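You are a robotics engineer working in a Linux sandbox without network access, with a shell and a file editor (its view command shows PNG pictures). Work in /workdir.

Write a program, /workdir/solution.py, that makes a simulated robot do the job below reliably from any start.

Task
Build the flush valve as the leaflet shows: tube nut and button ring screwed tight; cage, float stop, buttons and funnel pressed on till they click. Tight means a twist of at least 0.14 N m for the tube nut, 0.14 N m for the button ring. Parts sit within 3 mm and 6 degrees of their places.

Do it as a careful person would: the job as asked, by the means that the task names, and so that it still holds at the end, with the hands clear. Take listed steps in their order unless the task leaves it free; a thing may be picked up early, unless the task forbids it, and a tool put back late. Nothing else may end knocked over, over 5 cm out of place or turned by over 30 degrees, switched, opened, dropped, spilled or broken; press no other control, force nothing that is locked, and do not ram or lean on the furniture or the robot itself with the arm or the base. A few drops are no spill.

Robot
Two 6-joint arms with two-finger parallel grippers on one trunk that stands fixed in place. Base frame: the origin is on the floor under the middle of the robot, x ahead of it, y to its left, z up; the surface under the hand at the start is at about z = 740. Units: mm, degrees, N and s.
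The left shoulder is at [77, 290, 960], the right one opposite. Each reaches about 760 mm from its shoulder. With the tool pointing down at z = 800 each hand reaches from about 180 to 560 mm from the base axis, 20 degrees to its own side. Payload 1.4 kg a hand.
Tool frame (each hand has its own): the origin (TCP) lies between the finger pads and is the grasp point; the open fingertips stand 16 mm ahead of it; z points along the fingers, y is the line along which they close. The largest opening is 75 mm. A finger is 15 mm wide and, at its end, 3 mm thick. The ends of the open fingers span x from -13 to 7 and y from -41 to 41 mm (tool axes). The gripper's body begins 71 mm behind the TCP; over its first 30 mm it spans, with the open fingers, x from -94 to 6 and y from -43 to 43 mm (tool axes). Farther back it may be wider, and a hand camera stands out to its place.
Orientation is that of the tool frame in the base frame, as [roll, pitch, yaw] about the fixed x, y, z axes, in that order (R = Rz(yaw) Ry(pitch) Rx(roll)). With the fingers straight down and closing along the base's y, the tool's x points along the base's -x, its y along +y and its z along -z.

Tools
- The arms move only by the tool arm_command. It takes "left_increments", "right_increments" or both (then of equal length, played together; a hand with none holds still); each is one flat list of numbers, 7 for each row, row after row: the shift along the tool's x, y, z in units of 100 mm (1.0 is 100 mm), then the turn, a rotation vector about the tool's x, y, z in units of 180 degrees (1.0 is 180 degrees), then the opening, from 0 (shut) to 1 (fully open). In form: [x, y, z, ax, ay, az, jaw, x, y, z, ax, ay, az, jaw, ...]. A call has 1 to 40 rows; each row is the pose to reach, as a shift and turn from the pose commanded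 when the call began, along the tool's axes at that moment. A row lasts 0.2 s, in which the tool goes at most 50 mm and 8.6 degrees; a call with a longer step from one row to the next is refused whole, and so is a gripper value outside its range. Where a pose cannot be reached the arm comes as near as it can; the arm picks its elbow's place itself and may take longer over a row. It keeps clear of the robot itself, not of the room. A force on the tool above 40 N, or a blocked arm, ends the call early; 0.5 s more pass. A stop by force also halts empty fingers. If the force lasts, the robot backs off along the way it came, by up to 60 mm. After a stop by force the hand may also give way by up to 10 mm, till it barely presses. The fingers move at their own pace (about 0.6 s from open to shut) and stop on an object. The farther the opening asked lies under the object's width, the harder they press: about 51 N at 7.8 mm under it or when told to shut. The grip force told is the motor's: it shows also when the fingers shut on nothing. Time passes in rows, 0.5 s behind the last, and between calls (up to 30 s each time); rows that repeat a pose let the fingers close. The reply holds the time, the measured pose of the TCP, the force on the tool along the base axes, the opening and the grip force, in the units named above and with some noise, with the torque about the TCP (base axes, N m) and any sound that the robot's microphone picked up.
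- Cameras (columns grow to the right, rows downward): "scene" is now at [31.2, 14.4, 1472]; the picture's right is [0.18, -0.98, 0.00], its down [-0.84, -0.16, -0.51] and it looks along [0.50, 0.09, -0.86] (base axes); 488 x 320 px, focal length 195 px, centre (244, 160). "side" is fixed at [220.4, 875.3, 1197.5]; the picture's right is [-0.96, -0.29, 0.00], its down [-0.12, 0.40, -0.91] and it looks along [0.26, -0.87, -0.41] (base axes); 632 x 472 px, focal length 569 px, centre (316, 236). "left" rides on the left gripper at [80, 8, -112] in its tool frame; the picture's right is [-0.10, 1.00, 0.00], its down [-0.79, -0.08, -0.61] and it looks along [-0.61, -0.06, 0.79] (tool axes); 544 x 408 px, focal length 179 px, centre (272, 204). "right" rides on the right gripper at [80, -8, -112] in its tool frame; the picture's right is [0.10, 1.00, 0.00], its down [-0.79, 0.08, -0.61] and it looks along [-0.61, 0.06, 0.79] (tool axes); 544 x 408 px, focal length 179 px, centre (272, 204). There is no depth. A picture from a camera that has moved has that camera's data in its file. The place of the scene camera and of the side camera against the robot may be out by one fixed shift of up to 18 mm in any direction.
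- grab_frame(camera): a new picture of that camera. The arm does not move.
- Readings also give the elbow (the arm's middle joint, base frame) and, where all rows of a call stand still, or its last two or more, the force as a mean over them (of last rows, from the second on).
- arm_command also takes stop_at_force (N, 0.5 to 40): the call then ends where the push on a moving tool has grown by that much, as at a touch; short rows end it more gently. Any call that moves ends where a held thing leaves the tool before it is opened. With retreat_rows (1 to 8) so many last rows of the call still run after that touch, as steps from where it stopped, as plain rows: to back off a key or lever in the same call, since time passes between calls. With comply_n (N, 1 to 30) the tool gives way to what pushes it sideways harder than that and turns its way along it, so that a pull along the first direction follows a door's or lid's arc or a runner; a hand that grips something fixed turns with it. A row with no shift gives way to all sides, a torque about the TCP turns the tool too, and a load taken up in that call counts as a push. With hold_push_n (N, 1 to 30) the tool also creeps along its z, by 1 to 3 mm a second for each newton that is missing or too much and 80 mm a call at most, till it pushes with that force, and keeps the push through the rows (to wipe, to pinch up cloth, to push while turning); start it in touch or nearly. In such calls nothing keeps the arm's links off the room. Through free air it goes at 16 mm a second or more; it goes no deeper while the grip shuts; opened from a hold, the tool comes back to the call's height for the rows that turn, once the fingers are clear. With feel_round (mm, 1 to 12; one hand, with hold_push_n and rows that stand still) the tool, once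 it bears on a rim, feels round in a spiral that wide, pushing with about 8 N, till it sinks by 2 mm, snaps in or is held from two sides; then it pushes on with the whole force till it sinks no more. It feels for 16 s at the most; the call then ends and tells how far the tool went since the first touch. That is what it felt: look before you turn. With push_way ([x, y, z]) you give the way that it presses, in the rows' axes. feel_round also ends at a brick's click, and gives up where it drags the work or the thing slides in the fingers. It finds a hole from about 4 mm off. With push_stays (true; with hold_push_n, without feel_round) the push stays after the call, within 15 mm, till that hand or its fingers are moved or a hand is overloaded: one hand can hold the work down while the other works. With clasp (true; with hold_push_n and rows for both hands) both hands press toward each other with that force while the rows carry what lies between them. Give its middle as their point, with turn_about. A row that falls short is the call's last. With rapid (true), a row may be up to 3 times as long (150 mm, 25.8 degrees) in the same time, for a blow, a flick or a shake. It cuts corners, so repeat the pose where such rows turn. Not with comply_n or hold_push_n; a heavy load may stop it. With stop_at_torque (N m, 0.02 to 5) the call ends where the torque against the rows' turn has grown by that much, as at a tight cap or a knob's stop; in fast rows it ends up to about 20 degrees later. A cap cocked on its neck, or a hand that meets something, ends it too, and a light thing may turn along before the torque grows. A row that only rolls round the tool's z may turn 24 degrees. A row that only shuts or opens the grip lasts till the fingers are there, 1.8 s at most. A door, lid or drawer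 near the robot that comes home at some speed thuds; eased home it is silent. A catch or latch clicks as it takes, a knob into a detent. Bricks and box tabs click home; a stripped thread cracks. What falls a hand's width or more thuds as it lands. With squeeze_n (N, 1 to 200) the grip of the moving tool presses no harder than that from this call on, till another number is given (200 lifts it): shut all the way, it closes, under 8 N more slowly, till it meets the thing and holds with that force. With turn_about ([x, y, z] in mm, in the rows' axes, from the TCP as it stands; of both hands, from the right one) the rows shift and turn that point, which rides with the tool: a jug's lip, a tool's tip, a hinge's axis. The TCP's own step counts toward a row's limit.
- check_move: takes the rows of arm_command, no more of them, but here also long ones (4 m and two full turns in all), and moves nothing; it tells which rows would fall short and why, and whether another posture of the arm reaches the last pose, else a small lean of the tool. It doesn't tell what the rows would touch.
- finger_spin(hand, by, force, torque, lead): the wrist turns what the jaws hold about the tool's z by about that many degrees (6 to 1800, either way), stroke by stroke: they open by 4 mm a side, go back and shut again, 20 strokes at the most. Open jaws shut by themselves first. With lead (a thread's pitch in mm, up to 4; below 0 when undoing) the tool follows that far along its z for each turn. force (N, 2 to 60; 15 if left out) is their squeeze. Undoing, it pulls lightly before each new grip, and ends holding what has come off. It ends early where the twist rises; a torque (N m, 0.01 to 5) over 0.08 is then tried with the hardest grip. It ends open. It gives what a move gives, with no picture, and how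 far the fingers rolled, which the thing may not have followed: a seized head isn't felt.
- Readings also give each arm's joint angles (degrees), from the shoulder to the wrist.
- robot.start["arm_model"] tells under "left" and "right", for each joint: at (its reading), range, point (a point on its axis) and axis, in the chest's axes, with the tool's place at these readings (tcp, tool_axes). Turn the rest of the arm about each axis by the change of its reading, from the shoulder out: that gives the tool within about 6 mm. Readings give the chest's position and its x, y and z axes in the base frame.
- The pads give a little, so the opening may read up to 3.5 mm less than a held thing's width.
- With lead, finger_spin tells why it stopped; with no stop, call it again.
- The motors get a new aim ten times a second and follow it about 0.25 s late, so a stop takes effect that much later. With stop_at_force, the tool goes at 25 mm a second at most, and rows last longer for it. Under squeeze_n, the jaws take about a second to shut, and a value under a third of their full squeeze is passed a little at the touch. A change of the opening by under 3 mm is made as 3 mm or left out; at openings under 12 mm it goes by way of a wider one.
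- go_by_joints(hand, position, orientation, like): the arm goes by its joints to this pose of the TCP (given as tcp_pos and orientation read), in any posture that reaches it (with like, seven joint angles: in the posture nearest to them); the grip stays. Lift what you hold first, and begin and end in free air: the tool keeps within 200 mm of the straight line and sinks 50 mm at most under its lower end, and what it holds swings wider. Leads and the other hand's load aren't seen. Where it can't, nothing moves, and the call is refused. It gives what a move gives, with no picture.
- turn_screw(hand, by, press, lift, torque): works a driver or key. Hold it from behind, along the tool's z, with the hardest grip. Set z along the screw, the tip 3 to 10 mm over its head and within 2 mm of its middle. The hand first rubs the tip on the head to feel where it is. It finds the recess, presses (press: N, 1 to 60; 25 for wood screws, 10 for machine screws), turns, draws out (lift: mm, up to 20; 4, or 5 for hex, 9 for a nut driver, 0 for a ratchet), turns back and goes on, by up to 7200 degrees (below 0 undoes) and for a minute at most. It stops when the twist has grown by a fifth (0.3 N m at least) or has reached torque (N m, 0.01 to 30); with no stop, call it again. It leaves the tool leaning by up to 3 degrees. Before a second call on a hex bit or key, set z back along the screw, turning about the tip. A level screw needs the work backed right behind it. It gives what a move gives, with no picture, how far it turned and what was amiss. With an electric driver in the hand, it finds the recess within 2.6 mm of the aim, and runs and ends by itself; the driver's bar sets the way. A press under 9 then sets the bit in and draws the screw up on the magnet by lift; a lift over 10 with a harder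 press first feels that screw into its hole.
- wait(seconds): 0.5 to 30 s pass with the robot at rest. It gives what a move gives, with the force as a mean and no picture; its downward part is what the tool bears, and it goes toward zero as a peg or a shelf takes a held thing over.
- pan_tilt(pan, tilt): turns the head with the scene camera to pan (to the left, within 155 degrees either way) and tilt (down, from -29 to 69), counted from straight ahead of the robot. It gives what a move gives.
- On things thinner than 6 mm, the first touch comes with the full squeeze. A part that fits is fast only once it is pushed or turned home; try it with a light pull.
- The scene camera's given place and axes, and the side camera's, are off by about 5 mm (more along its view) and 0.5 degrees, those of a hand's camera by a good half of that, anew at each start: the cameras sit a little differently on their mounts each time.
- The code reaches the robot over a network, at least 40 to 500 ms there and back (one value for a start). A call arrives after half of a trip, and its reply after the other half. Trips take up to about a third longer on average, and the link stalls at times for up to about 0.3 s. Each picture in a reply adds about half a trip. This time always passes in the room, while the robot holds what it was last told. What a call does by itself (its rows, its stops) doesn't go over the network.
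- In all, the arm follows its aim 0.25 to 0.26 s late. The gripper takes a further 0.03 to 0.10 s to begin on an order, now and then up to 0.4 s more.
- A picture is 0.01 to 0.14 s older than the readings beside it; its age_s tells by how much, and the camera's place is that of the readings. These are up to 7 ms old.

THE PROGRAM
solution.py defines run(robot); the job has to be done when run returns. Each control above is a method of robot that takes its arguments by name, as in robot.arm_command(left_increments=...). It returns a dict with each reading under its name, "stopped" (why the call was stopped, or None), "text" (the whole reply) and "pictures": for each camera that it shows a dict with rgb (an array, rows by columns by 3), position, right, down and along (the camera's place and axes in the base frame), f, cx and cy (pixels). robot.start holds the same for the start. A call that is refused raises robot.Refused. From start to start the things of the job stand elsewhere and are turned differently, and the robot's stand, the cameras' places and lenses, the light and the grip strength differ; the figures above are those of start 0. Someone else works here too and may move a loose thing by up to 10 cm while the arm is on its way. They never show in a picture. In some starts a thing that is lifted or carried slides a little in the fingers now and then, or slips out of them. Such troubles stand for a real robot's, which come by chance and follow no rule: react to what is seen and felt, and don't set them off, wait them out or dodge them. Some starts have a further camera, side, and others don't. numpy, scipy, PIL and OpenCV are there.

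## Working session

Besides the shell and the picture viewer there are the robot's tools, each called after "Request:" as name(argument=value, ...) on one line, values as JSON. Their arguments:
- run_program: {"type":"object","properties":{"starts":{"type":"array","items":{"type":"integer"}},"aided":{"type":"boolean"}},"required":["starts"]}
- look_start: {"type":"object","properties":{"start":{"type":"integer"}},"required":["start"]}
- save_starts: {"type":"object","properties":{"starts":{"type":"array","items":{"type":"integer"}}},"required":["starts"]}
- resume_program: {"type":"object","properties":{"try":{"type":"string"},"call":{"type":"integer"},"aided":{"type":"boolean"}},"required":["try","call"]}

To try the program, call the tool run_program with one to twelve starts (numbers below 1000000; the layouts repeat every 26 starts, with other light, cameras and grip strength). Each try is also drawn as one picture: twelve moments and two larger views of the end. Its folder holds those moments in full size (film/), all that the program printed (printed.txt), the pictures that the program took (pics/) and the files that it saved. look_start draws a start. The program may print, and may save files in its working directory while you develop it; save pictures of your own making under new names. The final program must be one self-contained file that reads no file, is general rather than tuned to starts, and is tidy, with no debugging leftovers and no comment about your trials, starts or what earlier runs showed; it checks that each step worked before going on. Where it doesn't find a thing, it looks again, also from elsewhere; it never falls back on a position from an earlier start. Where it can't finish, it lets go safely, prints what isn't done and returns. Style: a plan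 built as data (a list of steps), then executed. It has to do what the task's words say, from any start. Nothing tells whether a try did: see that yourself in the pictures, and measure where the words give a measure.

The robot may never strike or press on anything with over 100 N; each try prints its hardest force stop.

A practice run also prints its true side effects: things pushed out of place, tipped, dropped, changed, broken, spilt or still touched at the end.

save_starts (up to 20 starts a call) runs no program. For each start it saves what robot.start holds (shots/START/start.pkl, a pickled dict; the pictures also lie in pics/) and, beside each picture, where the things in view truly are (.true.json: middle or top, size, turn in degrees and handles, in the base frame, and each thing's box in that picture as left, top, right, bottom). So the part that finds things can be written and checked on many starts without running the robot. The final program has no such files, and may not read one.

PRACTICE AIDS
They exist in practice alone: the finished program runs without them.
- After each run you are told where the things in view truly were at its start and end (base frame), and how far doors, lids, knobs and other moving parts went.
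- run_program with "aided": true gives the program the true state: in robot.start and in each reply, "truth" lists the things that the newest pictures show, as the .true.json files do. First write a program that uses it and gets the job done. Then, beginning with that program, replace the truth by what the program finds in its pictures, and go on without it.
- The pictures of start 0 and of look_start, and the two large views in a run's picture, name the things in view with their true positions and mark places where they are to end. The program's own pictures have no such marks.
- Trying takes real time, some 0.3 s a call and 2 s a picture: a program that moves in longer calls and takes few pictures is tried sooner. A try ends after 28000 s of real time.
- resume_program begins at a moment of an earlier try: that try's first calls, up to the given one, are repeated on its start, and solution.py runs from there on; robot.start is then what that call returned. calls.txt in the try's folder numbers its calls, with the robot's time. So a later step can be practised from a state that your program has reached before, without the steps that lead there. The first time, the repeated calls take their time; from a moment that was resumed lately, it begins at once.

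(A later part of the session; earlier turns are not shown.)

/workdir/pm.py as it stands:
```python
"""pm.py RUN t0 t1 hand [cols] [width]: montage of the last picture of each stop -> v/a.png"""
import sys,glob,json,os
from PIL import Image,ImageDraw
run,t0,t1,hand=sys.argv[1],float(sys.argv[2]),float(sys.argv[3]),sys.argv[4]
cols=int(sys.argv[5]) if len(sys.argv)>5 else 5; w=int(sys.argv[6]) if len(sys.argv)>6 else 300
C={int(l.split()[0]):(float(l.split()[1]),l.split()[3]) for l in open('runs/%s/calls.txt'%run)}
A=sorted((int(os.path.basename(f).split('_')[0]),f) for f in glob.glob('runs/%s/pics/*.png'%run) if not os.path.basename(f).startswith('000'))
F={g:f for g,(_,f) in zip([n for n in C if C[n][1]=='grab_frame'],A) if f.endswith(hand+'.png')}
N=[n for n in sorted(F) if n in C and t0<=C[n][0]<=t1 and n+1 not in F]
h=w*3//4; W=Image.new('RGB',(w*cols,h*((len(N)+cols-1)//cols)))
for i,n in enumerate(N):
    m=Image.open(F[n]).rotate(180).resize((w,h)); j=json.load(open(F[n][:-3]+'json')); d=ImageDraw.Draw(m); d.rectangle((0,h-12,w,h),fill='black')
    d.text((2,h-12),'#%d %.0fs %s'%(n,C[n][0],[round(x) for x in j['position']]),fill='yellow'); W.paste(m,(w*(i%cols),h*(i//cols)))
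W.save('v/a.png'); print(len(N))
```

Request:
run_program(starts=[165,166,167,168,169,171,173])

```text
start 165: the program ran to its end; ended at 1666 s after 1148 calls; force stops 0; side effects: none; picture: runs/054_start165/film.png
truly, at the start (base frame, mm): valve foot middle [302.0, -160.0, 790.0], turned -92.0 degrees; valve seal middle [654.0, 64.0, 747.0], turned -20.0 degrees; valve piston middle [533.0, -2.0, 774.0], turned -149.0 degrees; ring float middle [305.0, 152.0, 755.0], turned -64.0 degrees; overflow tube middle [558.0, -352.0, 807.0], turned -120.0 degrees; side float middle [394.0, 35.0, 754.0], turned 113.0 degrees; valve cover middle [370.0, -441.0, 755.0], turned -31.0 degrees; tube nut middle [381.0, -202.0, 747.0], turned 170.0 degrees; valve cage middle [477.0, 206.0, 768.0], turned -177.0 degrees; float stop middle [467.0, 118.0, 748.0], turned -36.0 degrees; button ring middle [507.0, -267.0, 747.0], turned -29.0 degrees; large flush button middle [572.0, -493.0, 749.0], turned -153.0 degrees; small flush button middle [628.0, -184.0, 747.0], turned -118.0 degrees; overflow funnel middle [452.0, -141.0, 753.0], turned 61.0 degrees
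truly, at the end (base frame, mm): valve foot middle [330.0, -47.0, 790.0], turned -102.0 degrees; valve seal middle [332.0, -39.0, 763.0], turned 34.0 degrees; valve piston middle [332.0, -39.0, 804.0], turned -120.0 degrees; ring float middle [333.0, -39.0, 789.0], turned -108.0 degrees; overflow tube middle [318.0, -101.0, 823.0], turned -171.0 degrees; side float middle [343.0, 11.0, 804.0], turned 165.0 degrees; valve cover middle [326.0, -64.0, 864.0], turned -104.0 degrees; tube nut middle [318.0, -101.0, 772.0], turned 166.0 degrees; valve cage middle [332.0, -39.0, 806.0], turned -93.0 degrees; float stop middle [343.0, 10.0, 837.0], turned -52.0 degrees; button ring middle [333.0, -39.0, 870.0], turned 23.0 degrees; large flush button middle [335.0, -29.0, 880.0], turned -27.0 degrees; small flush button middle [330.0, -50.0, 880.0], turned 70.0 degrees; overflow funnel middle [318.0, -101.0, 891.0], turned 43.0 degrees
The nut is tight at 0.53 N m.
The cage has clicked.
The float stop has clicked.
The button ring is tight at 0.36 N m.
The small button has clicked.
The large button has clicked.
The funnel has clicked.
The valve is built.

start 166: the program ran to its end; ended at 1851 s after 1537 calls; force stops 0; side effects: none; picture: runs/054_start166/film.png
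truly, at the start (base frame, mm): valve foot middle [388.0, 193.0, 790.0], turned -85.0 degrees; valve seal middle [385.0, 448.0, 747.0], turned 137.0 degrees; valve piston middle [441.0, -112.0, 774.0], turned 55.0 degrees; ring float middle [526.0, -8.0, 755.0], turned -82.0 degrees; overflow tube middle [654.0, -149.0, 807.0], turned -66.0 degrees; side float middle [526.0, 373.0, 754.0], turned -76.0 degrees; valve cover middle [660.0, -282.0, 755.0], turned -15.0 degrees; tube nut middle [627.0, 52.0, 747.0], turned -134.0 degrees; valve cage middle [507.0, 141.0, 768.0], turned 108.0 degrees; float stop middle [583.0, 399.0, 748.0], turned -51.0 degrees; button ring middle [458.0, -455.0, 747.0], turned -111.0 degrees; large flush button middle [442.0, -251.0, 749.0], turned 65.0 degrees; small flush button middle [343.0, -209.0, 747.0], turned -106.0 degrees; overflow funnel middle [444.0, -364.0, 753.0], turned 115.0 degrees
truly, at the end (base frame, mm): valve foot middle [384.0, 106.0, 790.0], turned 81.0 degrees; valve seal middle [383.0, 97.0, 763.0], turned 39.0 degrees; valve piston middle [383.0, 98.0, 804.0], turned -176.0 degrees; ring float middle [383.0, 97.0, 789.0], turned -119.0 degrees; overflow tube middle [392.0, 161.0, 823.0], turned -76.0 degrees; side float middle [375.0, 48.0, 804.0], turned -101.0 degrees; valve cover middle [387.0, 123.0, 864.0], turned 81.0 degrees; tube nut middle [392.0, 161.0, 772.0], turned -6.0 degrees; valve cage middle [382.0, 98.0, 806.0], turned -156.0 degrees; float stop middle [375.0, 48.0, 837.0], turned 56.0 degrees; button ring middle [383.0, 97.0, 870.0], turned 7.0 degrees; large flush button middle [381.0, 87.0, 880.0], turned 36.0 degrees; small flush button middle [385.0, 109.0, 880.0], turned -131.0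 degrees; overflow funnel middle [392.0, 161.0, 891.0], turned 13.0 degrees
Trouble: the cage is not where it was
The nut is tight at 0.47 N m.
The cage has clicked.
The float stop has clicked.
The button ring is tight at 0.40 N m.
The small button has clicked.
The large button has clicked.
The funnel has clicked.
The valve is built.

start 167: the program ran to its end; ended at 2007 s after 1162 calls; force stops 0; side effects: none; picture: runs/054_start167/film.png
truly, at the start (base frame, mm): valve foot middle [483.0, 98.0, 790.0], turned -61.0 degrees; valve seal middle [441.0, 230.0, 747.0], turned -165.0 degrees; valve piston middle [335.0, 334.0, 774.0], turned -110.0 degrees; ring float middle [362.0, 147.0, 755.0], turned -112.0 degrees; overflow tube middle [416.0, -125.0, 807.0], turned -56.0 degrees; side float middle [472.0, -75.0, 754.0], turned 96.0 degrees; valve cover middle [380.0, -240.0, 755.0], turned 3.0 degrees; tube nut middle [532.0, -139.0, 747.0], turned 163.0 degrees; valve cage middle [464.0, 340.0, 768.0], turned -30.0 degrees; float stop middle [382.0, 412.0, 748.0], turned 102.0 degrees; button ring middle [286.0, -320.0, 747.0], turned 6.0 degrees; large flush button middle [322.0, 26.0, 749.0], turned 77.0 degrees; small flush button middle [542.0, -337.0, 747.0], turned -118.0 degrees; overflow funnel middle [603.0, -291.0, 753.0], turned 114.0 degrees; leaflet middle [717.0, 145.0, 873.0], turned -97.0 degrees
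truly, at the end (base frame, mm): valve foot middle [330.0, 52.0, 790.0], turned 80.0 degrees; valve seal middle [329.0, 43.0, 763.0], turned -56.0 degrees; valve piston middle [329.0, 43.0, 804.0], turned -162.0 degrees; ring float middle [329.0, 42.0, 789.0], turned 149.0 degrees; overflow tube middle [340.0, 107.0, 823.0], turned -98.0 degrees; side float middle [320.0, -5.0, 804.0], turned -94.0 degrees; valve cover middle [333.0, 70.0, 864.0], turned 79.0 degrees; tube nut middle [340.0, 106.0, 772.0], turned 43.0 degrees; valve cage middle [329.0, 43.0, 806.0], turned 133.0 degrees; float stop middle [320.0, -6.0, 837.0], turned -83.0 degrees; button ring middle [328.0, 44.0, 870.0], turned 8.0 degrees; large flush button middle [326.0, 34.0, 880.0], turned 77.0 degrees; small flush button middle [330.0, 56.0, 880.0], turned -85.0 degrees; overflow funnel middle [340.0, 106.0, 891.0], turned 165.0 degrees
The nut is tight at 0.40 N m.
The cage has clicked.
The float stop has clicked.
The button ring is tight at 0.38 N m.
The small button has clicked.
The large button has clicked.
The funnel has clicked.
The valve is built.

start 168: the program ran to its end; ended at 2041 s after 1319 calls; force stops 2, the hardest at 42 N; side effects: none; picture: runs/054_start168/film.png
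truly, at the start (base frame, mm): valve foot middle [459.0, 155.0, 790.0], turned -165.0 degrees; valve seal middle [306.0, 421.0, 747.0], turned 73.0 degrees; valve piston middle [343.0, 610.0, 774.0], turned -119.0 degrees; ring float middle [554.0, 428.0, 755.0], turned -134.0 degrees; overflow tube middle [513.0, 6.0, 807.0], turned -85.0 degrees; side float middle [270.0, 314.0, 754.0], turned -16.0 degrees; valve cover middle [390.0, -184.0, 755.0], turned -99.0 degrees; tube nut middle [327.0, 85.0, 747.0], turned -41.0 degrees; valve cage middle [283.0, 233.0, 768.0], turned 93.0 degrees; float stop middle [413.0, 405.0, 748.0], turned 144.0 degrees; button ring middle [421.0, -53.0, 747.0], turned -62.0 degrees; large flush button middle [604.0, 299.0, 749.0], turned -98.0 degrees; small flush button middle [315.0, 26.0, 747.0], turned -102.0 degrees; overflow funnel middle [298.0, -57.0, 753.0], turned -39.0 degrees; leaflet middle [744.0, 243.0, 873.0], turned -90.0 degrees
truly, at the end (base frame, mm): valve foot middle [257.0, -47.0, 790.0], turned -128.0 degrees; valve seal middle [263.0, -40.0, 763.0], turned 95.0 degrees; valve piston middle [263.0, -40.0, 804.0], turned -124.0 degrees; ring float middle [263.0, -40.0, 789.0], turned -116.0 degrees; overflow tube middle [224.0, -91.0, 823.0], turned -33.0 degrees; side float middle [294.0, 0.0, 804.0], turned 63.0 degrees; valve cover middle [247.0, -61.0, 864.0], turned -126.0 degrees; tube nut middle [224.0, -91.0, 778.0], turned -120.0 degrees; valve cage middle [263.0, -40.0, 806.0], turned -22.0 degrees; float stop middle [294.0, -1.0, 837.0], turned -121.0 degrees; button ring middle [263.0, -39.0, 870.0], turned -55.0 degrees; large flush button middle [269.0, -31.0, 880.0], turned 83.0 degrees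; small flush button middle [256.0, -49.0, 880.0], turned 47.0 degrees; overflow funnel middle [224.0, -91.0, 891.0], turned 35.0 degrees
Trouble: the nut sticks on its way down
Trouble: the nut is not where it was
Trouble: the nut is not where it was
Trouble: the nut is not where it was
Trouble: the nut is not where it was
Trouble: the nut is not where it was
Trouble: the nut is not where it was
Trouble: the nut is not where it was
Trouble: the nut is not where it was
Trouble: the nut is not where it was
Trouble: the left hand does not get round the seal
Trouble: the left hand does not get round the seal
Trouble: the left hand does not get round the seal
Trouble: stopped in row 12 (left hand): the force on the tool passed its limit at 40 N (the readings are from after the stop); the commanded pose is now the measured one
The cage has clicked.
The float stop has clicked.
The button ring is tight at 0.33 N m.
The small button has clicked.
The large button has clicked.
The funnel has clicked.
Not done: nut

start 169: the program ran to its end; ended at 1503 s after 1156 calls; force stops 0; side effects: none; picture: runs/054_start169/film.png
truly, at the start (base frame, mm): valve foot middle [416.0, 215.0, 790.0], turned 128.0 degrees; valve seal middle [589.0, 424.0, 747.0], turned 5.0 degrees; valve piston middle [300.0, 350.0, 774.0], turned -87.0 degrees; ring float middle [616.0, 297.0, 755.0], turned -115.0 degrees; overflow tube middle [626.0, -19.0, 807.0], turned -94.0 degrees; side float middle [562.0, 141.0, 754.0], turned 114.0 degrees; valve cover middle [564.0, -252.0, 755.0], turned -150.0 degrees; tube nut middle [334.0, -153.0, 747.0], turned -163.0 degrees; valve cage middle [422.0, 408.0, 768.0], turned -44.0 degrees; float stop middle [553.0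, 221.0, 748.0], turned -119.0 degrees; button ring middle [557.0, 6.0, 747.0], turned -11.0 degrees; large flush button middle [618.0, 184.0, 749.0], turned 145.0 degrees; small flush button middle [399.0, -42.0, 747.0], turned -49.0 degrees; overflow funnel middle [417.0, -135.0, 753.0], turned 159.0 degrees
truly, at the end (base frame, mm): valve foot middle [341.0, 84.0, 790.0], turned 81.0 degrees; valve seal middle [340.0, 75.0, 763.0], turned -125.0 degrees; valve piston middle [340.0, 75.0, 804.0], turned 161.0 degrees; ring float middle [340.0, 74.0, 789.0], turned 127.0 degrees; overflow tube middle [350.0, 138.0, 823.0], turned -52.0 degrees; side float middle [332.0, 25.0, 804.0], turned 121.0 degrees; valve cover middle [344.0, 101.0, 864.0], turned 81.0 degrees; tube nut middle [349.0, 138.0, 772.0], turned 72.0 degrees; valve cage middle [340.0, 75.0, 806.0], turned 142.0 degrees; float stop middle [332.0, 26.0, 837.0], turned -105.0 degrees; button ring middle [340.0, 75.0, 870.0], turned -81.0 degrees; large flush button middle [338.0, 65.0, 880.0], turned 101.0 degrees; small flush button middle [342.0, 87.0, 880.0], turned -64.0 degrees; overflow funnel middle [349.0, 138.0, 891.0], turned 43.0 degrees
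The nut is tight at 0.41 N m.
The cage has clicked.
The float stop has clicked.
The button ring is tight at 0.48 N m.
The small button has clicked.
The large button has clicked.
The funnel has clicked.
The valve is built.

start 171: the program ran to its end; ended at 1515 s after 1190 calls; force stops 0; side effects: none; picture: runs/054_start171/film.png
truly, at the start (base frame, mm): valve foot middle [503.0, 100.0, 790.0], turned 160.0 degrees; valve seal middle [306.0, 3.0, 747.0], turned -142.0 degrees; valve piston middle [359.0, 404.0, 774.0], turned -166.0 degrees; ring float middle [346.0, 204.0, 755.0], turned -148.0 degrees; overflow tube middle [528.0, -228.0, 807.0], turned -89.0 degrees; side float middle [366.0, 79.0, 754.0], turned 128.0 degrees; valve cover middle [554.0, -360.0, 755.0], turned 115.0 degrees; tube nut middle [373.0, -269.0, 747.0], turned -113.0 degrees; valve cage middle [465.0, 258.0, 768.0], turned 53.0 degrees; float stop middle [518.0, 352.0, 748.0], turned 133.0 degrees; button ring middle [414.0, -91.0, 747.0], turned 86.0 degrees; large flush button middle [421.0, -18.0, 749.0], turned 64.0 degrees; small flush button middle [362.0, -186.0, 747.0], turned 43.0 degrees; overflow funnel middle [344.0, -403.0, 753.0], turned 117.0 degrees
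truly, at the end (base frame, mm): valve foot middle [323.0, 58.0, 790.0], turned 80.0 degrees; valve seal middle [322.0, 49.0, 763.0], turned -180.0 degrees; valve piston middle [322.0, 49.0, 804.0], turned 180.0 degrees; ring float middle [322.0, 49.0, 789.0], turned 150.0 degrees; overflow tube middle [333.0, 112.0, 823.0], turned -35.0 degrees; side float middle [313.0, -1.0, 804.0], turned 96.0 degrees; valve cover middle [326.0, 75.0, 864.0], turned 81.0 degrees; tube nut middle [333.0, 112.0, 772.0], turned 101.0 degrees; valve cage middle [322.0, 49.0, 806.0], turned -16.0 degrees; float stop middle [313.0, -1.0, 837.0], turned -11.0 degrees; button ring middle [322.0, 49.0, 870.0], turned 21.0 degrees; large flush button middle [320.0, 39.0, 880.0], turned 56.0 degrees; small flush button middle [324.0, 60.0, 880.0], turned -51.0 degrees; overflow funnel middle [333.0, 112.0, 891.0], turned -81.0 degrees
The nut is tight at 0.46 N m.
The cage has clicked.
The float stop has clicked.
The button ring is tight at 0.41 N m.
The small button has clicked.
The large button has clicked.
The funnel has clicked.
The valve is built.

start 173: the program ran to its end; ended at 1524 s after 1204 calls; force stops 0; side effects: none; picture: runs/054_start173/film.png
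truly, at the start (base frame, mm): valve foot middle [475.0, -99.0, 790.0], turned -90.0 degrees; valve seal middle [338.0, -186.0, 747.0], turned 35.0 degrees; valve piston middle [568.0, 2.0, 774.0], turned 8.0 degrees; ring float middle [448.0, 139.0, 755.0], turned -42.0 degrees; overflow tube middle [594.0, -245.0, 807.0], turned -56.0 degrees; side float middle [437.0, 67.0, 754.0], turned -83.0 degrees; valve cover middle [539.0, -427.0, 755.0], turned 104.0 degrees; tube nut middle [356.0, -55.0, 747.0], turned -14.0 degrees; valve cage middle [588.0, -121.0, 768.0], turned -31.0 degrees; float stop middle [536.0, 192.0, 748.0], turned 103.0 degrees; button ring middle [405.0, -282.0, 747.0], turned 69.0 degrees; large flush button middle [633.0, -6.0, 749.0], turned -129.0 degrees; small flush button middle [423.0, -206.0, 747.0], turned 52.0 degrees; overflow funnel middle [381.0, -386.0, 753.0], turned 98.0 degrees
truly, at the end (base frame, mm): valve foot middle [339.0, 91.0, 790.0], turned 86.0 degrees; valve seal middle [338.0, 81.0, 763.0], turned -149.0 degrees; valve piston middle [338.0, 82.0, 804.0], turned 51.0 degrees; ring float middle [338.0, 83.0, 789.0], turned -8.0 degrees; overflow tube middle [342.0, 146.0, 823.0], turned 40.0 degrees; side float middle [334.0, 32.0, 804.0], turned -65.0 degrees; valve cover middle [340.0, 108.0, 864.0], turned 87.0 degrees; tube nut middle [342.0, 146.0, 772.0], turned -153.0 degrees; valve cage middle [338.0, 82.0, 806.0], turned -159.0 degrees; float stop middle [335.0, 32.0, 837.0], turned 27.0 degrees; button ring middle [339.0, 82.0, 870.0], turned 55.0 degrees; large flush button middle [338.0, 72.0, 880.0], turned -121.0 degrees; small flush button middle [339.0, 94.0, 880.0], turned -51.0 degrees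; overflow funnel middle [342.0, 146.0, 891.0], turned -57.0 degrees
The nut is tight at 0.48 N m.
Trouble: the piston is not where it was
The cage has clicked.
The float stop has clicked.
The button ring is tight at 0.39 N m.
The small button has clicked.
The large button has clicked.
The funnel has clicked.
The valve is built.
```

```bash
cd /workdir; python3 pm.py 054_start168 150 800 left 8 200; cp v/a.png v/n_left.png; python3 pm.py 054_start168 150 800 right 8 200; cp v/a.png v/n_right.png; grep -n "is not where it was" core.py; cat rp.py | head -60
```

```text
38
52
1996:            raise Trouble('the %s is not where it was' % name)
"""replay the first looks of every bring_on and compare with the truth"""
from harness import *
import re
class FA:
    def __init__(s,B): s.B=B; s.o={}
    def opening(s,h): return s.o[h]
    def joints(s,h): return s.B.joints[h]
def off(fit,P_,Q):
    x=carry(Q,[fit.seat[0],0,fit.seat[1]]); ax=Q[:3,2]; dd=P_[:3,3]-x; h=dd@ax
    return np.r_[(dd-h*ax)[:2],h]
def cases(run):
    L=open('runs/%s/log.txt'%run).read().split('\n'); out=[]
    for i,l in enumerate(L):
        m=re.search(r'> bring_on (\w+) (.*)',l)
        if m:
            ns_=[]
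            for l2 in L[i+1:]:
                k=re.search(r'look . #(\d+)',l2)
                if k: ns_.append(int(k.group(1)))
                if len(ns_)>=4 or '< bring_on' in l2 or 'PRINT' in l2: break
            out.append((m.group(1),m.group(2).strip(),ns_))
    return out
def replay(run,hand,part,ns_):
    fit=[f for f in PLAN if f.part==part][0]; S=TOP.__new__(TOP); res=[]
    for k,n in enumerate(ns_):
        d=pickle.load(open('runs/%s/ov/%04d.pkl'%(run,n),'rb'))
        if k==0: S.belief=d['before']; S.arms=FA(S.belief); yaw=0
        for h in SIDE: S.belief.read(h,d['before'].joints[h])
        S.arms.o=d['openings']; R=S.study(Picture(d['shot']),d['hand'],*d['doubts']); B=S.belief; t=d['truth']
        if part in t and fit.base in t and t[part]['centre'][2]>800-30*(part in('seal',)):
            e=off(fit,B[part],B[fit.base])-off(fit,truepose(t[part]),truepose(t[fit.base])); res.append(e)
    return res,R
if __name__=='__main__':
  allE=[]
  for run in sys.argv[1:]:
    line=''
    for hand,part,ns_ in cases(run):
        if len(ns_)<3 or (run,part)==('022_start24','seal'): continue
        res,R=replay(run,hand,part,ns_)
        if len(res)>1:
            e=np.mean(res[-3:],0); allE.append(e); line+='%s:%s(%d) '%(part[:2]+part[-2:],ns(e,1).replace(' ',','),100*R.get(part,(0,0))[1])
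    print(run,line)
  allE=np.array(allE); print('rms',np.sqrt((allE**2).mean(0)).round(2),'worst',np.sort(norm(allE[:,:2],axis=1))[-4:].round(1))
```

View /workdir/runs/054_start168/film.png

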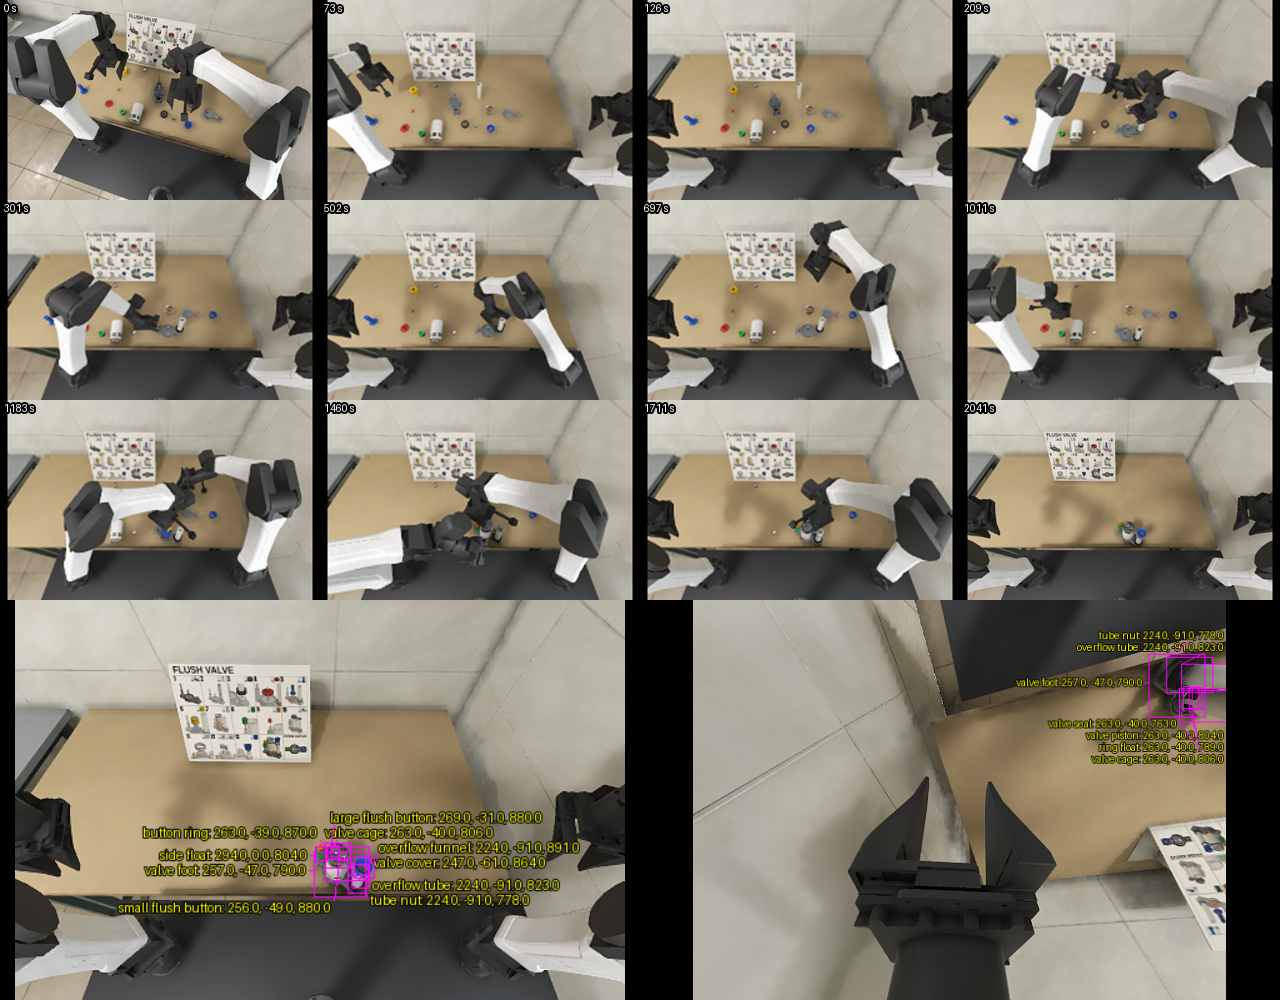

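View /workdir/v/n_left.png

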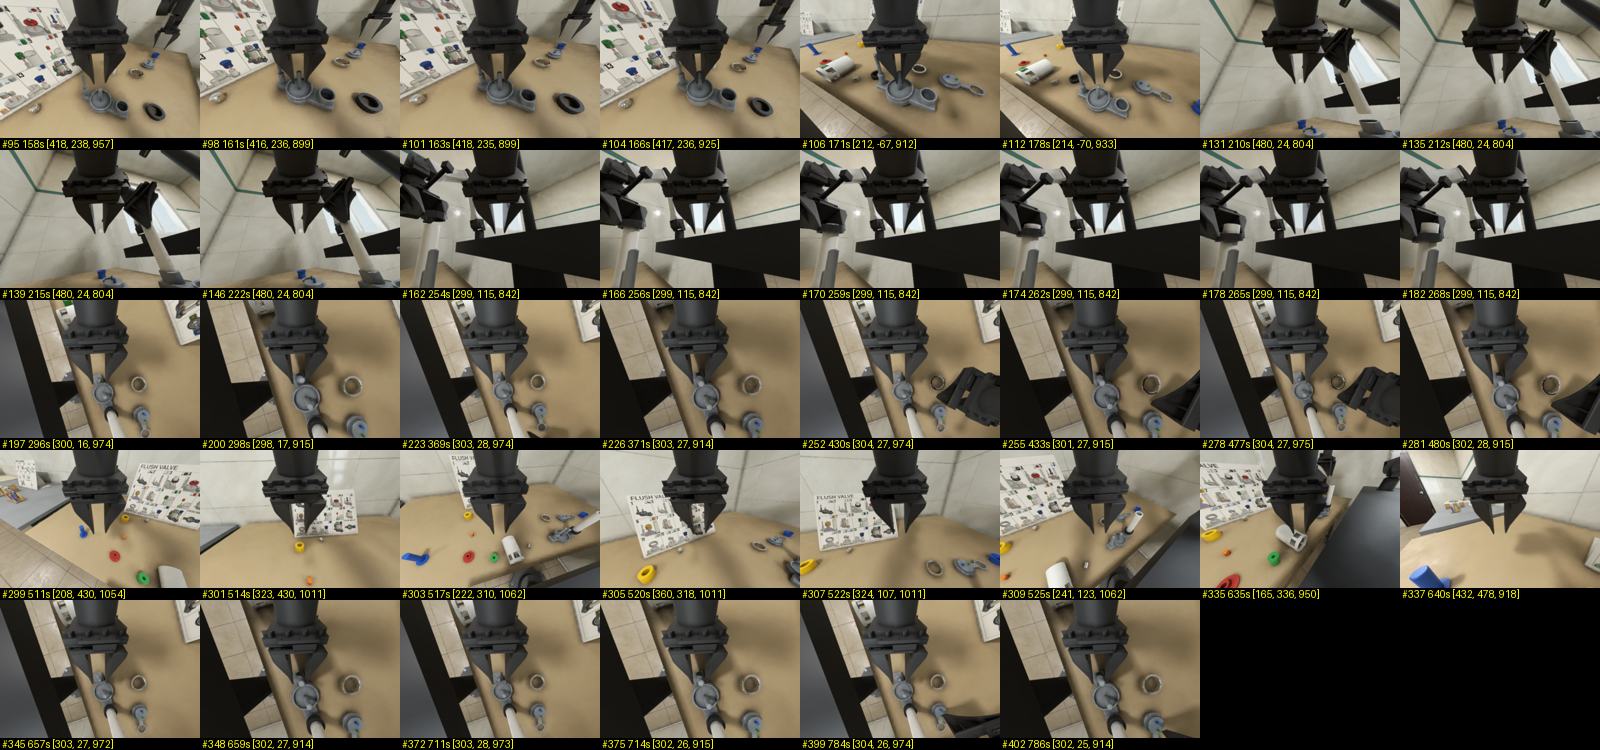

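View /workdir/v/n_right.png

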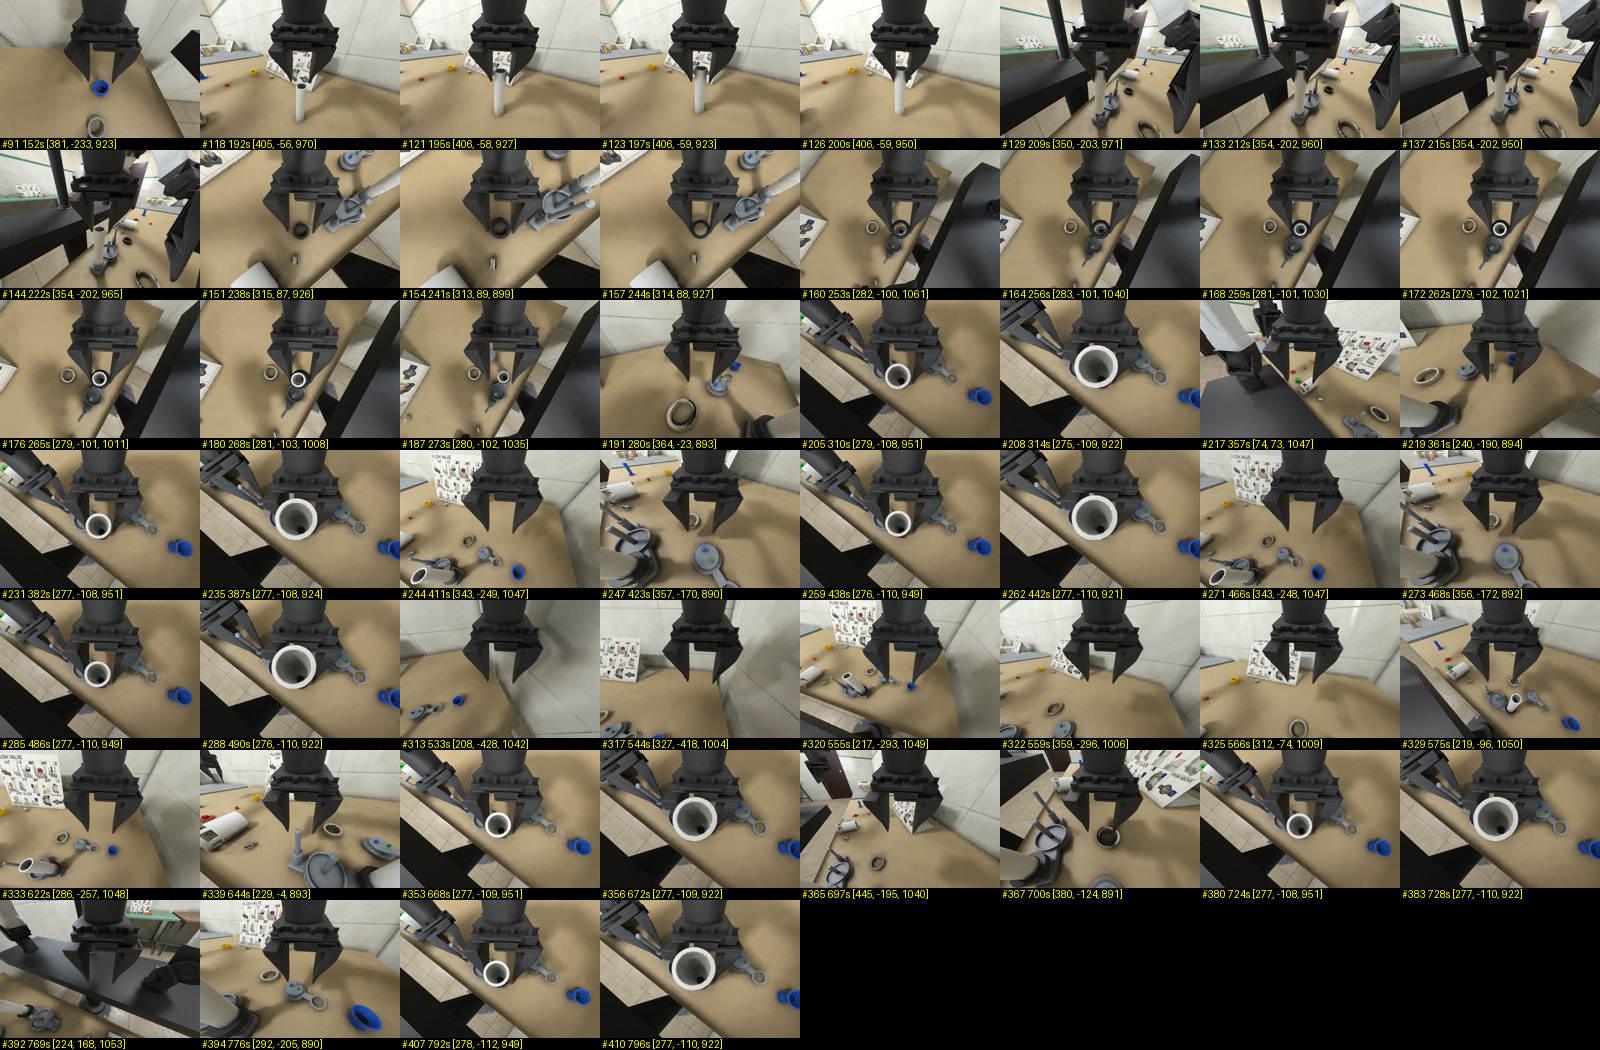

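```bash
cd /workdir; sed -n 1884,2125p core.py
```

```text
            belief.local[base] = middle @ turn('z', yaw) @ inv(middle) @ belief[base]
            belief.loosen(base, spread([mm, mm, 0.1], [0.1, 0.1, 8]))
            best = max(best, (self.likeness(self.study(picture, hand), name), belief.copy()), key=lambda pair: pair[0])
        belief.become(best[1] if best[0] > 0.55 else before)
        return best[0] > 0.55


# ---------------------------------------------------------------- handling parts

WORK_ROOM = Solid(box((-100, 135), (-70, 70), (-10, 300)), box((-120, 180), (-115, 115), (33, 300)))
SLACK, CARRYING_GRIP, HARDEST_GRIP = 0.35, 35, 200      # N
SHUT = 1        # mm of opening


def pairing(name, pick, place):
    """The best grasp for both ends of a move: its merit, its index and the index of its heading at the pick."""
    total = pick + (place if name in KEYED else place.max(1, keepdims=True))
    return total.max(), *np.unravel_index(total.argmax(), total.shape)


class Handler(Finder):
    """Picks parts up and puts them down."""

    def __init__(self, robot):
        super().__init__(robot)
        self.whim = 0.0     # chance in the choice of grasps, so that attempts differ; from 1 on, cramped ones will do
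        self.failed = []    # the poses that a hand has gone for without getting hold of its part

    def level(self, name):
        """A part's pose; a round part is turned about its axis till its x points ahead, or down if it lies."""
        T = self.belief[name]
        return T if name in KEYED else T @ turn('z', 180 + bearing(T[2, :2]) if lying(T) else bearing(T[0, :2]))

    def merits(self, name, T, spare=6, strict=True, **needs):
        """For each hand, the merit of every grasp and heading on the part at T."""
        return {hand: self.grasp_merits(hand, name, T, spare, strict=strict and self.whim < 1, **needs)
                + self.whim * self.random.normal(size=(len(grasps(name)[0]), 1)) for hand in SIDE}

    def loose_merits(self, name, T):
        """The merits for a part on the table; a grasp counts less if it has failed, or if the part is hidden."""
        solid, merits = SHAPES[name], self.merits(name, T)
        points = carry(T, solid.middle + np.r_[np.eye(3), -np.eye(3)] * np.ptp(solid.extremes, axis=0) / 3)
        tools = T @ np.array([grasp.tool(HEADINGS) for grasp in grasps(name)[0]])
        for hand, merit in merits.items():
            usable = np.isfinite(merit)
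            eyes = carry(tools[usable], self.belief.local[hand + ' camera'][:3, 3])
            hidden = np.any([[other.hides(carry(inv(S), eyes), point) for point in carry(inv(S), points)]
                             for other, S in self.neighbours(name)], axis=0).mean(0)
            failures = sum((norm(change[:, :3, 3], axis=1) < 25) & (change.diagonal(0, 1, 2).min(1) > 0.9)
                           for change in (inv(F) @ tools[usable] for F in self.failed))
            merit[usable] -= 18 * (hidden - 1 / 3).clip(0) + 4 * failures
        return merits

    # ------------------------------------------------------------ room on the table

    def free_spots(self, name, lasting):
        """Spots with room for a part, in turn within reach of both hands and of each; lasting ones spare the site."""
        spots = np.mgrid[200:620:15, -570:571:15].reshape(2, -1).T.astype(float)
        points = np.c_[spots, np.full(len(spots), TABLE + 8)]
        gaps = [solid.distance(carry(inv(T), points)) - 12 * (carry(T, solid.extremes)[:, 2].max() > TABLE + 40)
                for solid, T in self.standing([name]) + [(WORK_ROOM, self.site)] * lasting]
        gap = np.min(gaps + [self.inside_table(spots) + 15], axis=0)
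        gap -= norm(SHAPES[name].extremes[:, :2], axis=1).max()
        merit = np.where(gap > 12, gap.clip(0, 45), -np.inf) - norm(spots - self.belief[name][:2, 3], axis=1) / 30
        reach = np.array([norm(spots - shoulder(hand)[:2], axis=1) for hand in SIDE])
        left, right = (abs(reach - 360) - 50).clip(0)
        both, chosen = (reach.max(0) - 450).clip(0) / 2 + (280 - reach.min(0)).clip(0), []
        for cost in (both, left, right, both, left, right):
            for k in best_first(merit - cost)[:1]:
                chosen.append(spots[k])
                merit[norm(spots - spots[k], axis=1) < 70] = -np.inf
        return chosen

    def spread_out(self, name, spots, rest):
        """The poses, at these spots and turned every way, in which a part that rests so is clear of everything."""
        poses = np.array([shift(*spot) @ turn('z', yaw) @ rest for spot in spots for yaw in range(0, 360, 45)])
        return [T for T in poses if clearance(SHAPES[name], T[None], self.standing([name]))[0] > 10
                and self.inside_table(carry(T, SHAPES[name].extremes)[:, :2]).min() > 15]

    def stages(self, name, lasting=False):
        """Free poses for a part on the table, in batches: standing, then lying or turned."""
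        spots, (upright, *others) = self.free_spots(name, lasting), rests(name)
        turned = [upright] if name in KEYED else [R for R in others if lying(R)]
        yield [shift(*spot) @ R for spot in spots for R in [upright] + [R for R in others if not lying(R)] * lasting]
        yield [T for R in turned for T in self.spread_out(name, spots, R)[:24]]

    def crowding(self, site):
        """The parts that lie where the valve would stand at that site."""
        return [name for name in self.parts() if name != 'foot' and not self.belief.parent[name]
                and WORK_ROOM.distance(carry(inv(site) @ self.belief[name], SHAPES[name].extremes)).min() < 0]

    def choose_site(self):
        """Where the foot shall stand: across the robot, with the socket well within reach of one hand."""
        options = []
        for hand, side in SIDE.items():
            for x, y in np.mgrid[280:501:15, 30:241:15].reshape(2, -1).T:
                site = shift(x, y * side, TABLE) @ turn('z', 90 * side)
                near = norm(carry(site, [SOCKET_X, 0, 0])[:2] - shoulder(hand)[:2])
                far = norm(site[:2, 3] - shoulder(OTHER[hand])[:2])
                if (290 < near < 385 and self.inside_table(carry(site, SHAPES['foot'].corners)[:, :2]).min() > 25
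                        and clearance(WORK_ROOM, site[None], self.fixtures)[0] > 0):
                    options.append((abs(near - 330) / 25 + max(far - 450, 0) / 50 + len(self.crowding(site)), site))
        if not options:
            raise Trouble('there is no room on the table')
        return min(options, key=lambda option: option[0])[1]

    # ------------------------------------------------------------ taking

    def confirm(self, hand, name):
        """Makes sure that a part is still about where it is believed to be."""
        if not any(self.sees(hand, name) for _ in range(2)):
            self.lose(self.bottom(name))
            raise Trouble('the %s is not where it was' % name)

    def miss(self, hand, T):
        return (self.belief[hand] - T)[:3, 3]

    def grasp_pose(self, name, grasp, heading):
        """Where the tool has to be to grasp the part as it is now believed to rest."""
        T = self.level(name)
        if name not in KEYED and tilt(T) < 20:
            T = shift(*carry(T, [0, 0, grasp.height])) @ shift(z=-grasp.height)
        return T @ grasp.tool(heading)

    def holds(self, hand):
        """Whether the part is between the fingers; slack ones feel for it."""
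        name, grasp = self.held[hand]
        if self.arms.squeeze(hand) < SLACK:
            self.arms.grip(hand, 0, 2.5)
        return self.arms.opening(hand) > (7 if SHAPES[name].give else grasp.width - 6.5)

    def clamp(self, hand, squeeze=CARRYING_GRIP):
        """Shuts the hand on its part; one that gives is only just pinched, so that it stays round."""
        name, grasp = self.held[hand]
        if SHAPES[name].give and grasp.mounts:
            self.arms.grip(hand, grasp.width - 2.8)
        else:
            self.arms.grip(hand, 0, squeeze)

    def close_on(self, hand, name, grasp, heading, squeeze):
        """Brings the open hand down round a part and shuts it."""
        arms = self.arms
        for slack in (1.3, 1.3, 1.7, 2.1, 2.6, 3.2):
            arms.line(hand, self.grasp_pose(name, grasp, heading), mm=16)
            self.confirm(hand, name)
            miss = self.miss(hand, self.grasp_pose(name, grasp, heading))
            there = (abs(miss) < [slack, slack, slack + 0.2]).all()
            if there or norm(miss) > 15:
                break
        if not there:
            raise Trouble('the %s hand does not get round the %s' % (hand, name))
        self.held[hand] = name, grasp
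        self.clamp(hand, squeeze)
        if not self.holds(hand) or arms.opening(hand) > grasp.width + 2:
            raise Trouble('the fingers missed the %s' % name)

    def seize(self, hand, name, grasp, heading, squeeze=CARRYING_GRIP, spare=6):
        """Goes to a part, makes sure that it is still there, and shuts the hand on it."""
        arms, target = self.arms, self.grasp_pose(name, grasp, heading)
        over = carry(self.belief[name], SHAPES[name].extremes)[:, 2].max() - target[2, 3] + 16
        self.make_way(hand, [target, shift(z=40) @ target], grasp.opening(spare))
        self.failed.append(target)
        self.travel(hand, lifted(target, min(over + 14, 60)), grasp.opening(spare))
        self.confirm(hand, name)
        target = self.grasp_pose(name, grasp, heading)
        if self.whim < 1 and self.belief.reach(hand, target)[ELBOW] < JOINT_MIN[ELBOW] + 5:
            raise Trouble('the %s is too far off for that grasp' % name)
        if norm(self.miss(hand, target)[:2]) > 2.5:
            arms.line(hand, lifted(target, min(over + 4, 55)))
        self.close_on(hand, name, grasp, heading, squeeze)
        self.failed.pop()

    def unwedge(self, hand):
        """Opens fingers that should be empty, but are pressed apart by something that has got caught between them."""
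        arms = self.arms
        if hand not in self.held and arms.squeeze(hand) > SLACK and arms.opening(hand) > 5:
            arms.grip(hand, arms.opening(hand) + 10)

    def take(self, hand, name, grasp):
        """Takes in that the fingers have centred the part and now carry it."""
        belief = self.belief
        belief.attach(name, hand)
        belief.loosen(name, spread([0.4, 2, 0.3], [2, 0.6, 0.6 if name in KEYED else 2]), grasp.pads)
        belief.pin(name, lambda T: np.r_[carry(T, [0, 0, grasp.height])[1], T[1, 2]], [0.2, 0.01])

    def lift(self, hand):
        self.take(hand, *self.held[hand])
        self.arms.line(hand, shift(z=30) @ self.belief[hand], mm=20)
        self.check_held(hand)

    def between_pads(self, hand):
        """Whether the fingers reach the held part where it is believed to be."""
        name, grasp = self.held[hand]
        pad = np.array([(PAD_X, grasp.width / 2, z) for z in (0, 5, 10, 15)])
        return SHAPES[name].distance(carry(inv(self.belief.local[name]), pad)).min() < 3

    def check_held(self, hand, viewers=(), doubts=()):
        """Looks at the part in the fingers; it is taken to have slid if the pictures together speak for that."""
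        (name, grasp), belief = self.held[hand], self.belief
        if not self.holds(hand):
            raise Trouble('the %s has slipped out of the fingers' % name)
        pictures = [(self.shoot(viewer), viewer) for viewer in (hand, *viewers)]
        before, best, outcome = belief.copy(), None, None
        for sunk, doubt, enough in ((0, 0, 0.65), (0, 1, 0.5), (0, 2.5, 0.5), (11, 1, 0.5), (21, 1, 0)):
            belief.become(before.copy())
            belief.local[name] = shift(*-sunk * belief[hand][2, :3] * [1, 0, 1]) @ belief.local[name]
            belief.loosen(name, doubt * spread([4, 0.2, 4], [0.5, 6, 1]), grasp.pads)
            ratings = {picture: self.study(picture, viewer, *doubts).get(name) for picture, viewer in pictures}
            shares = {picture: picture.agreement(rating[0], COLOUR[name])
                      for picture, rating in ratings.items() if rating}
            if outcome is None or (best.keys() <= shares.keys() and min(shares.values()) > FAIR + 0.1
                                   and np.mean([shares[k] - best[k] for k in best]) > 0.12 and self.between_pads(hand)):
                best, outcome = shares, belief.copy()
            if not best or (np.mean([*best.values()]) > enough and min(best.values()) > FAIR):
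                break
        belief.become(outcome)

    # ------------------------------------------------------------ putting down

    def tool_for(self, name, T):
        """The tool's pose that puts the held part at T."""
        return T @ inv(self.belief.local[name])

    def best_turn(self, hand, T, **needs):
        """The merit and the turn about its axis with which the held part is best put at T."""
        name, grasp = self.held[hand]
        turns = turn('z', np.zeros(1) if name in KEYED else np.arange(0, 360, 5.0))
        poses = self.tool_for(name, shift(z=2.5) @ T @ turns)
        merit = self.ease_of(hand, poses, self.standing(), grasp.opening(4), strict=False, **needs)
        return merit.max(), turns[merit.argmax()]

    def spin_for(self, hand, T, **needs):
        merit, spin = self.best_turn(hand, T, **needs)
        if not np.isfinite(merit):
            raise Trouble('the %s cannot be put there as it is held' % self.held[hand][0])
        return spin

    def carry_to(self, hand, T):
        name, grasp = self.held[hand]
        self.make_way(hand, [self.tool_for(name, T)])
        self.travel(hand, self.tool_for(name, T))
        self.belief.loosen(name, spread([0.5, 0.1, 0.5], [0.1, 1, 0.1]), grasp.pads)
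```

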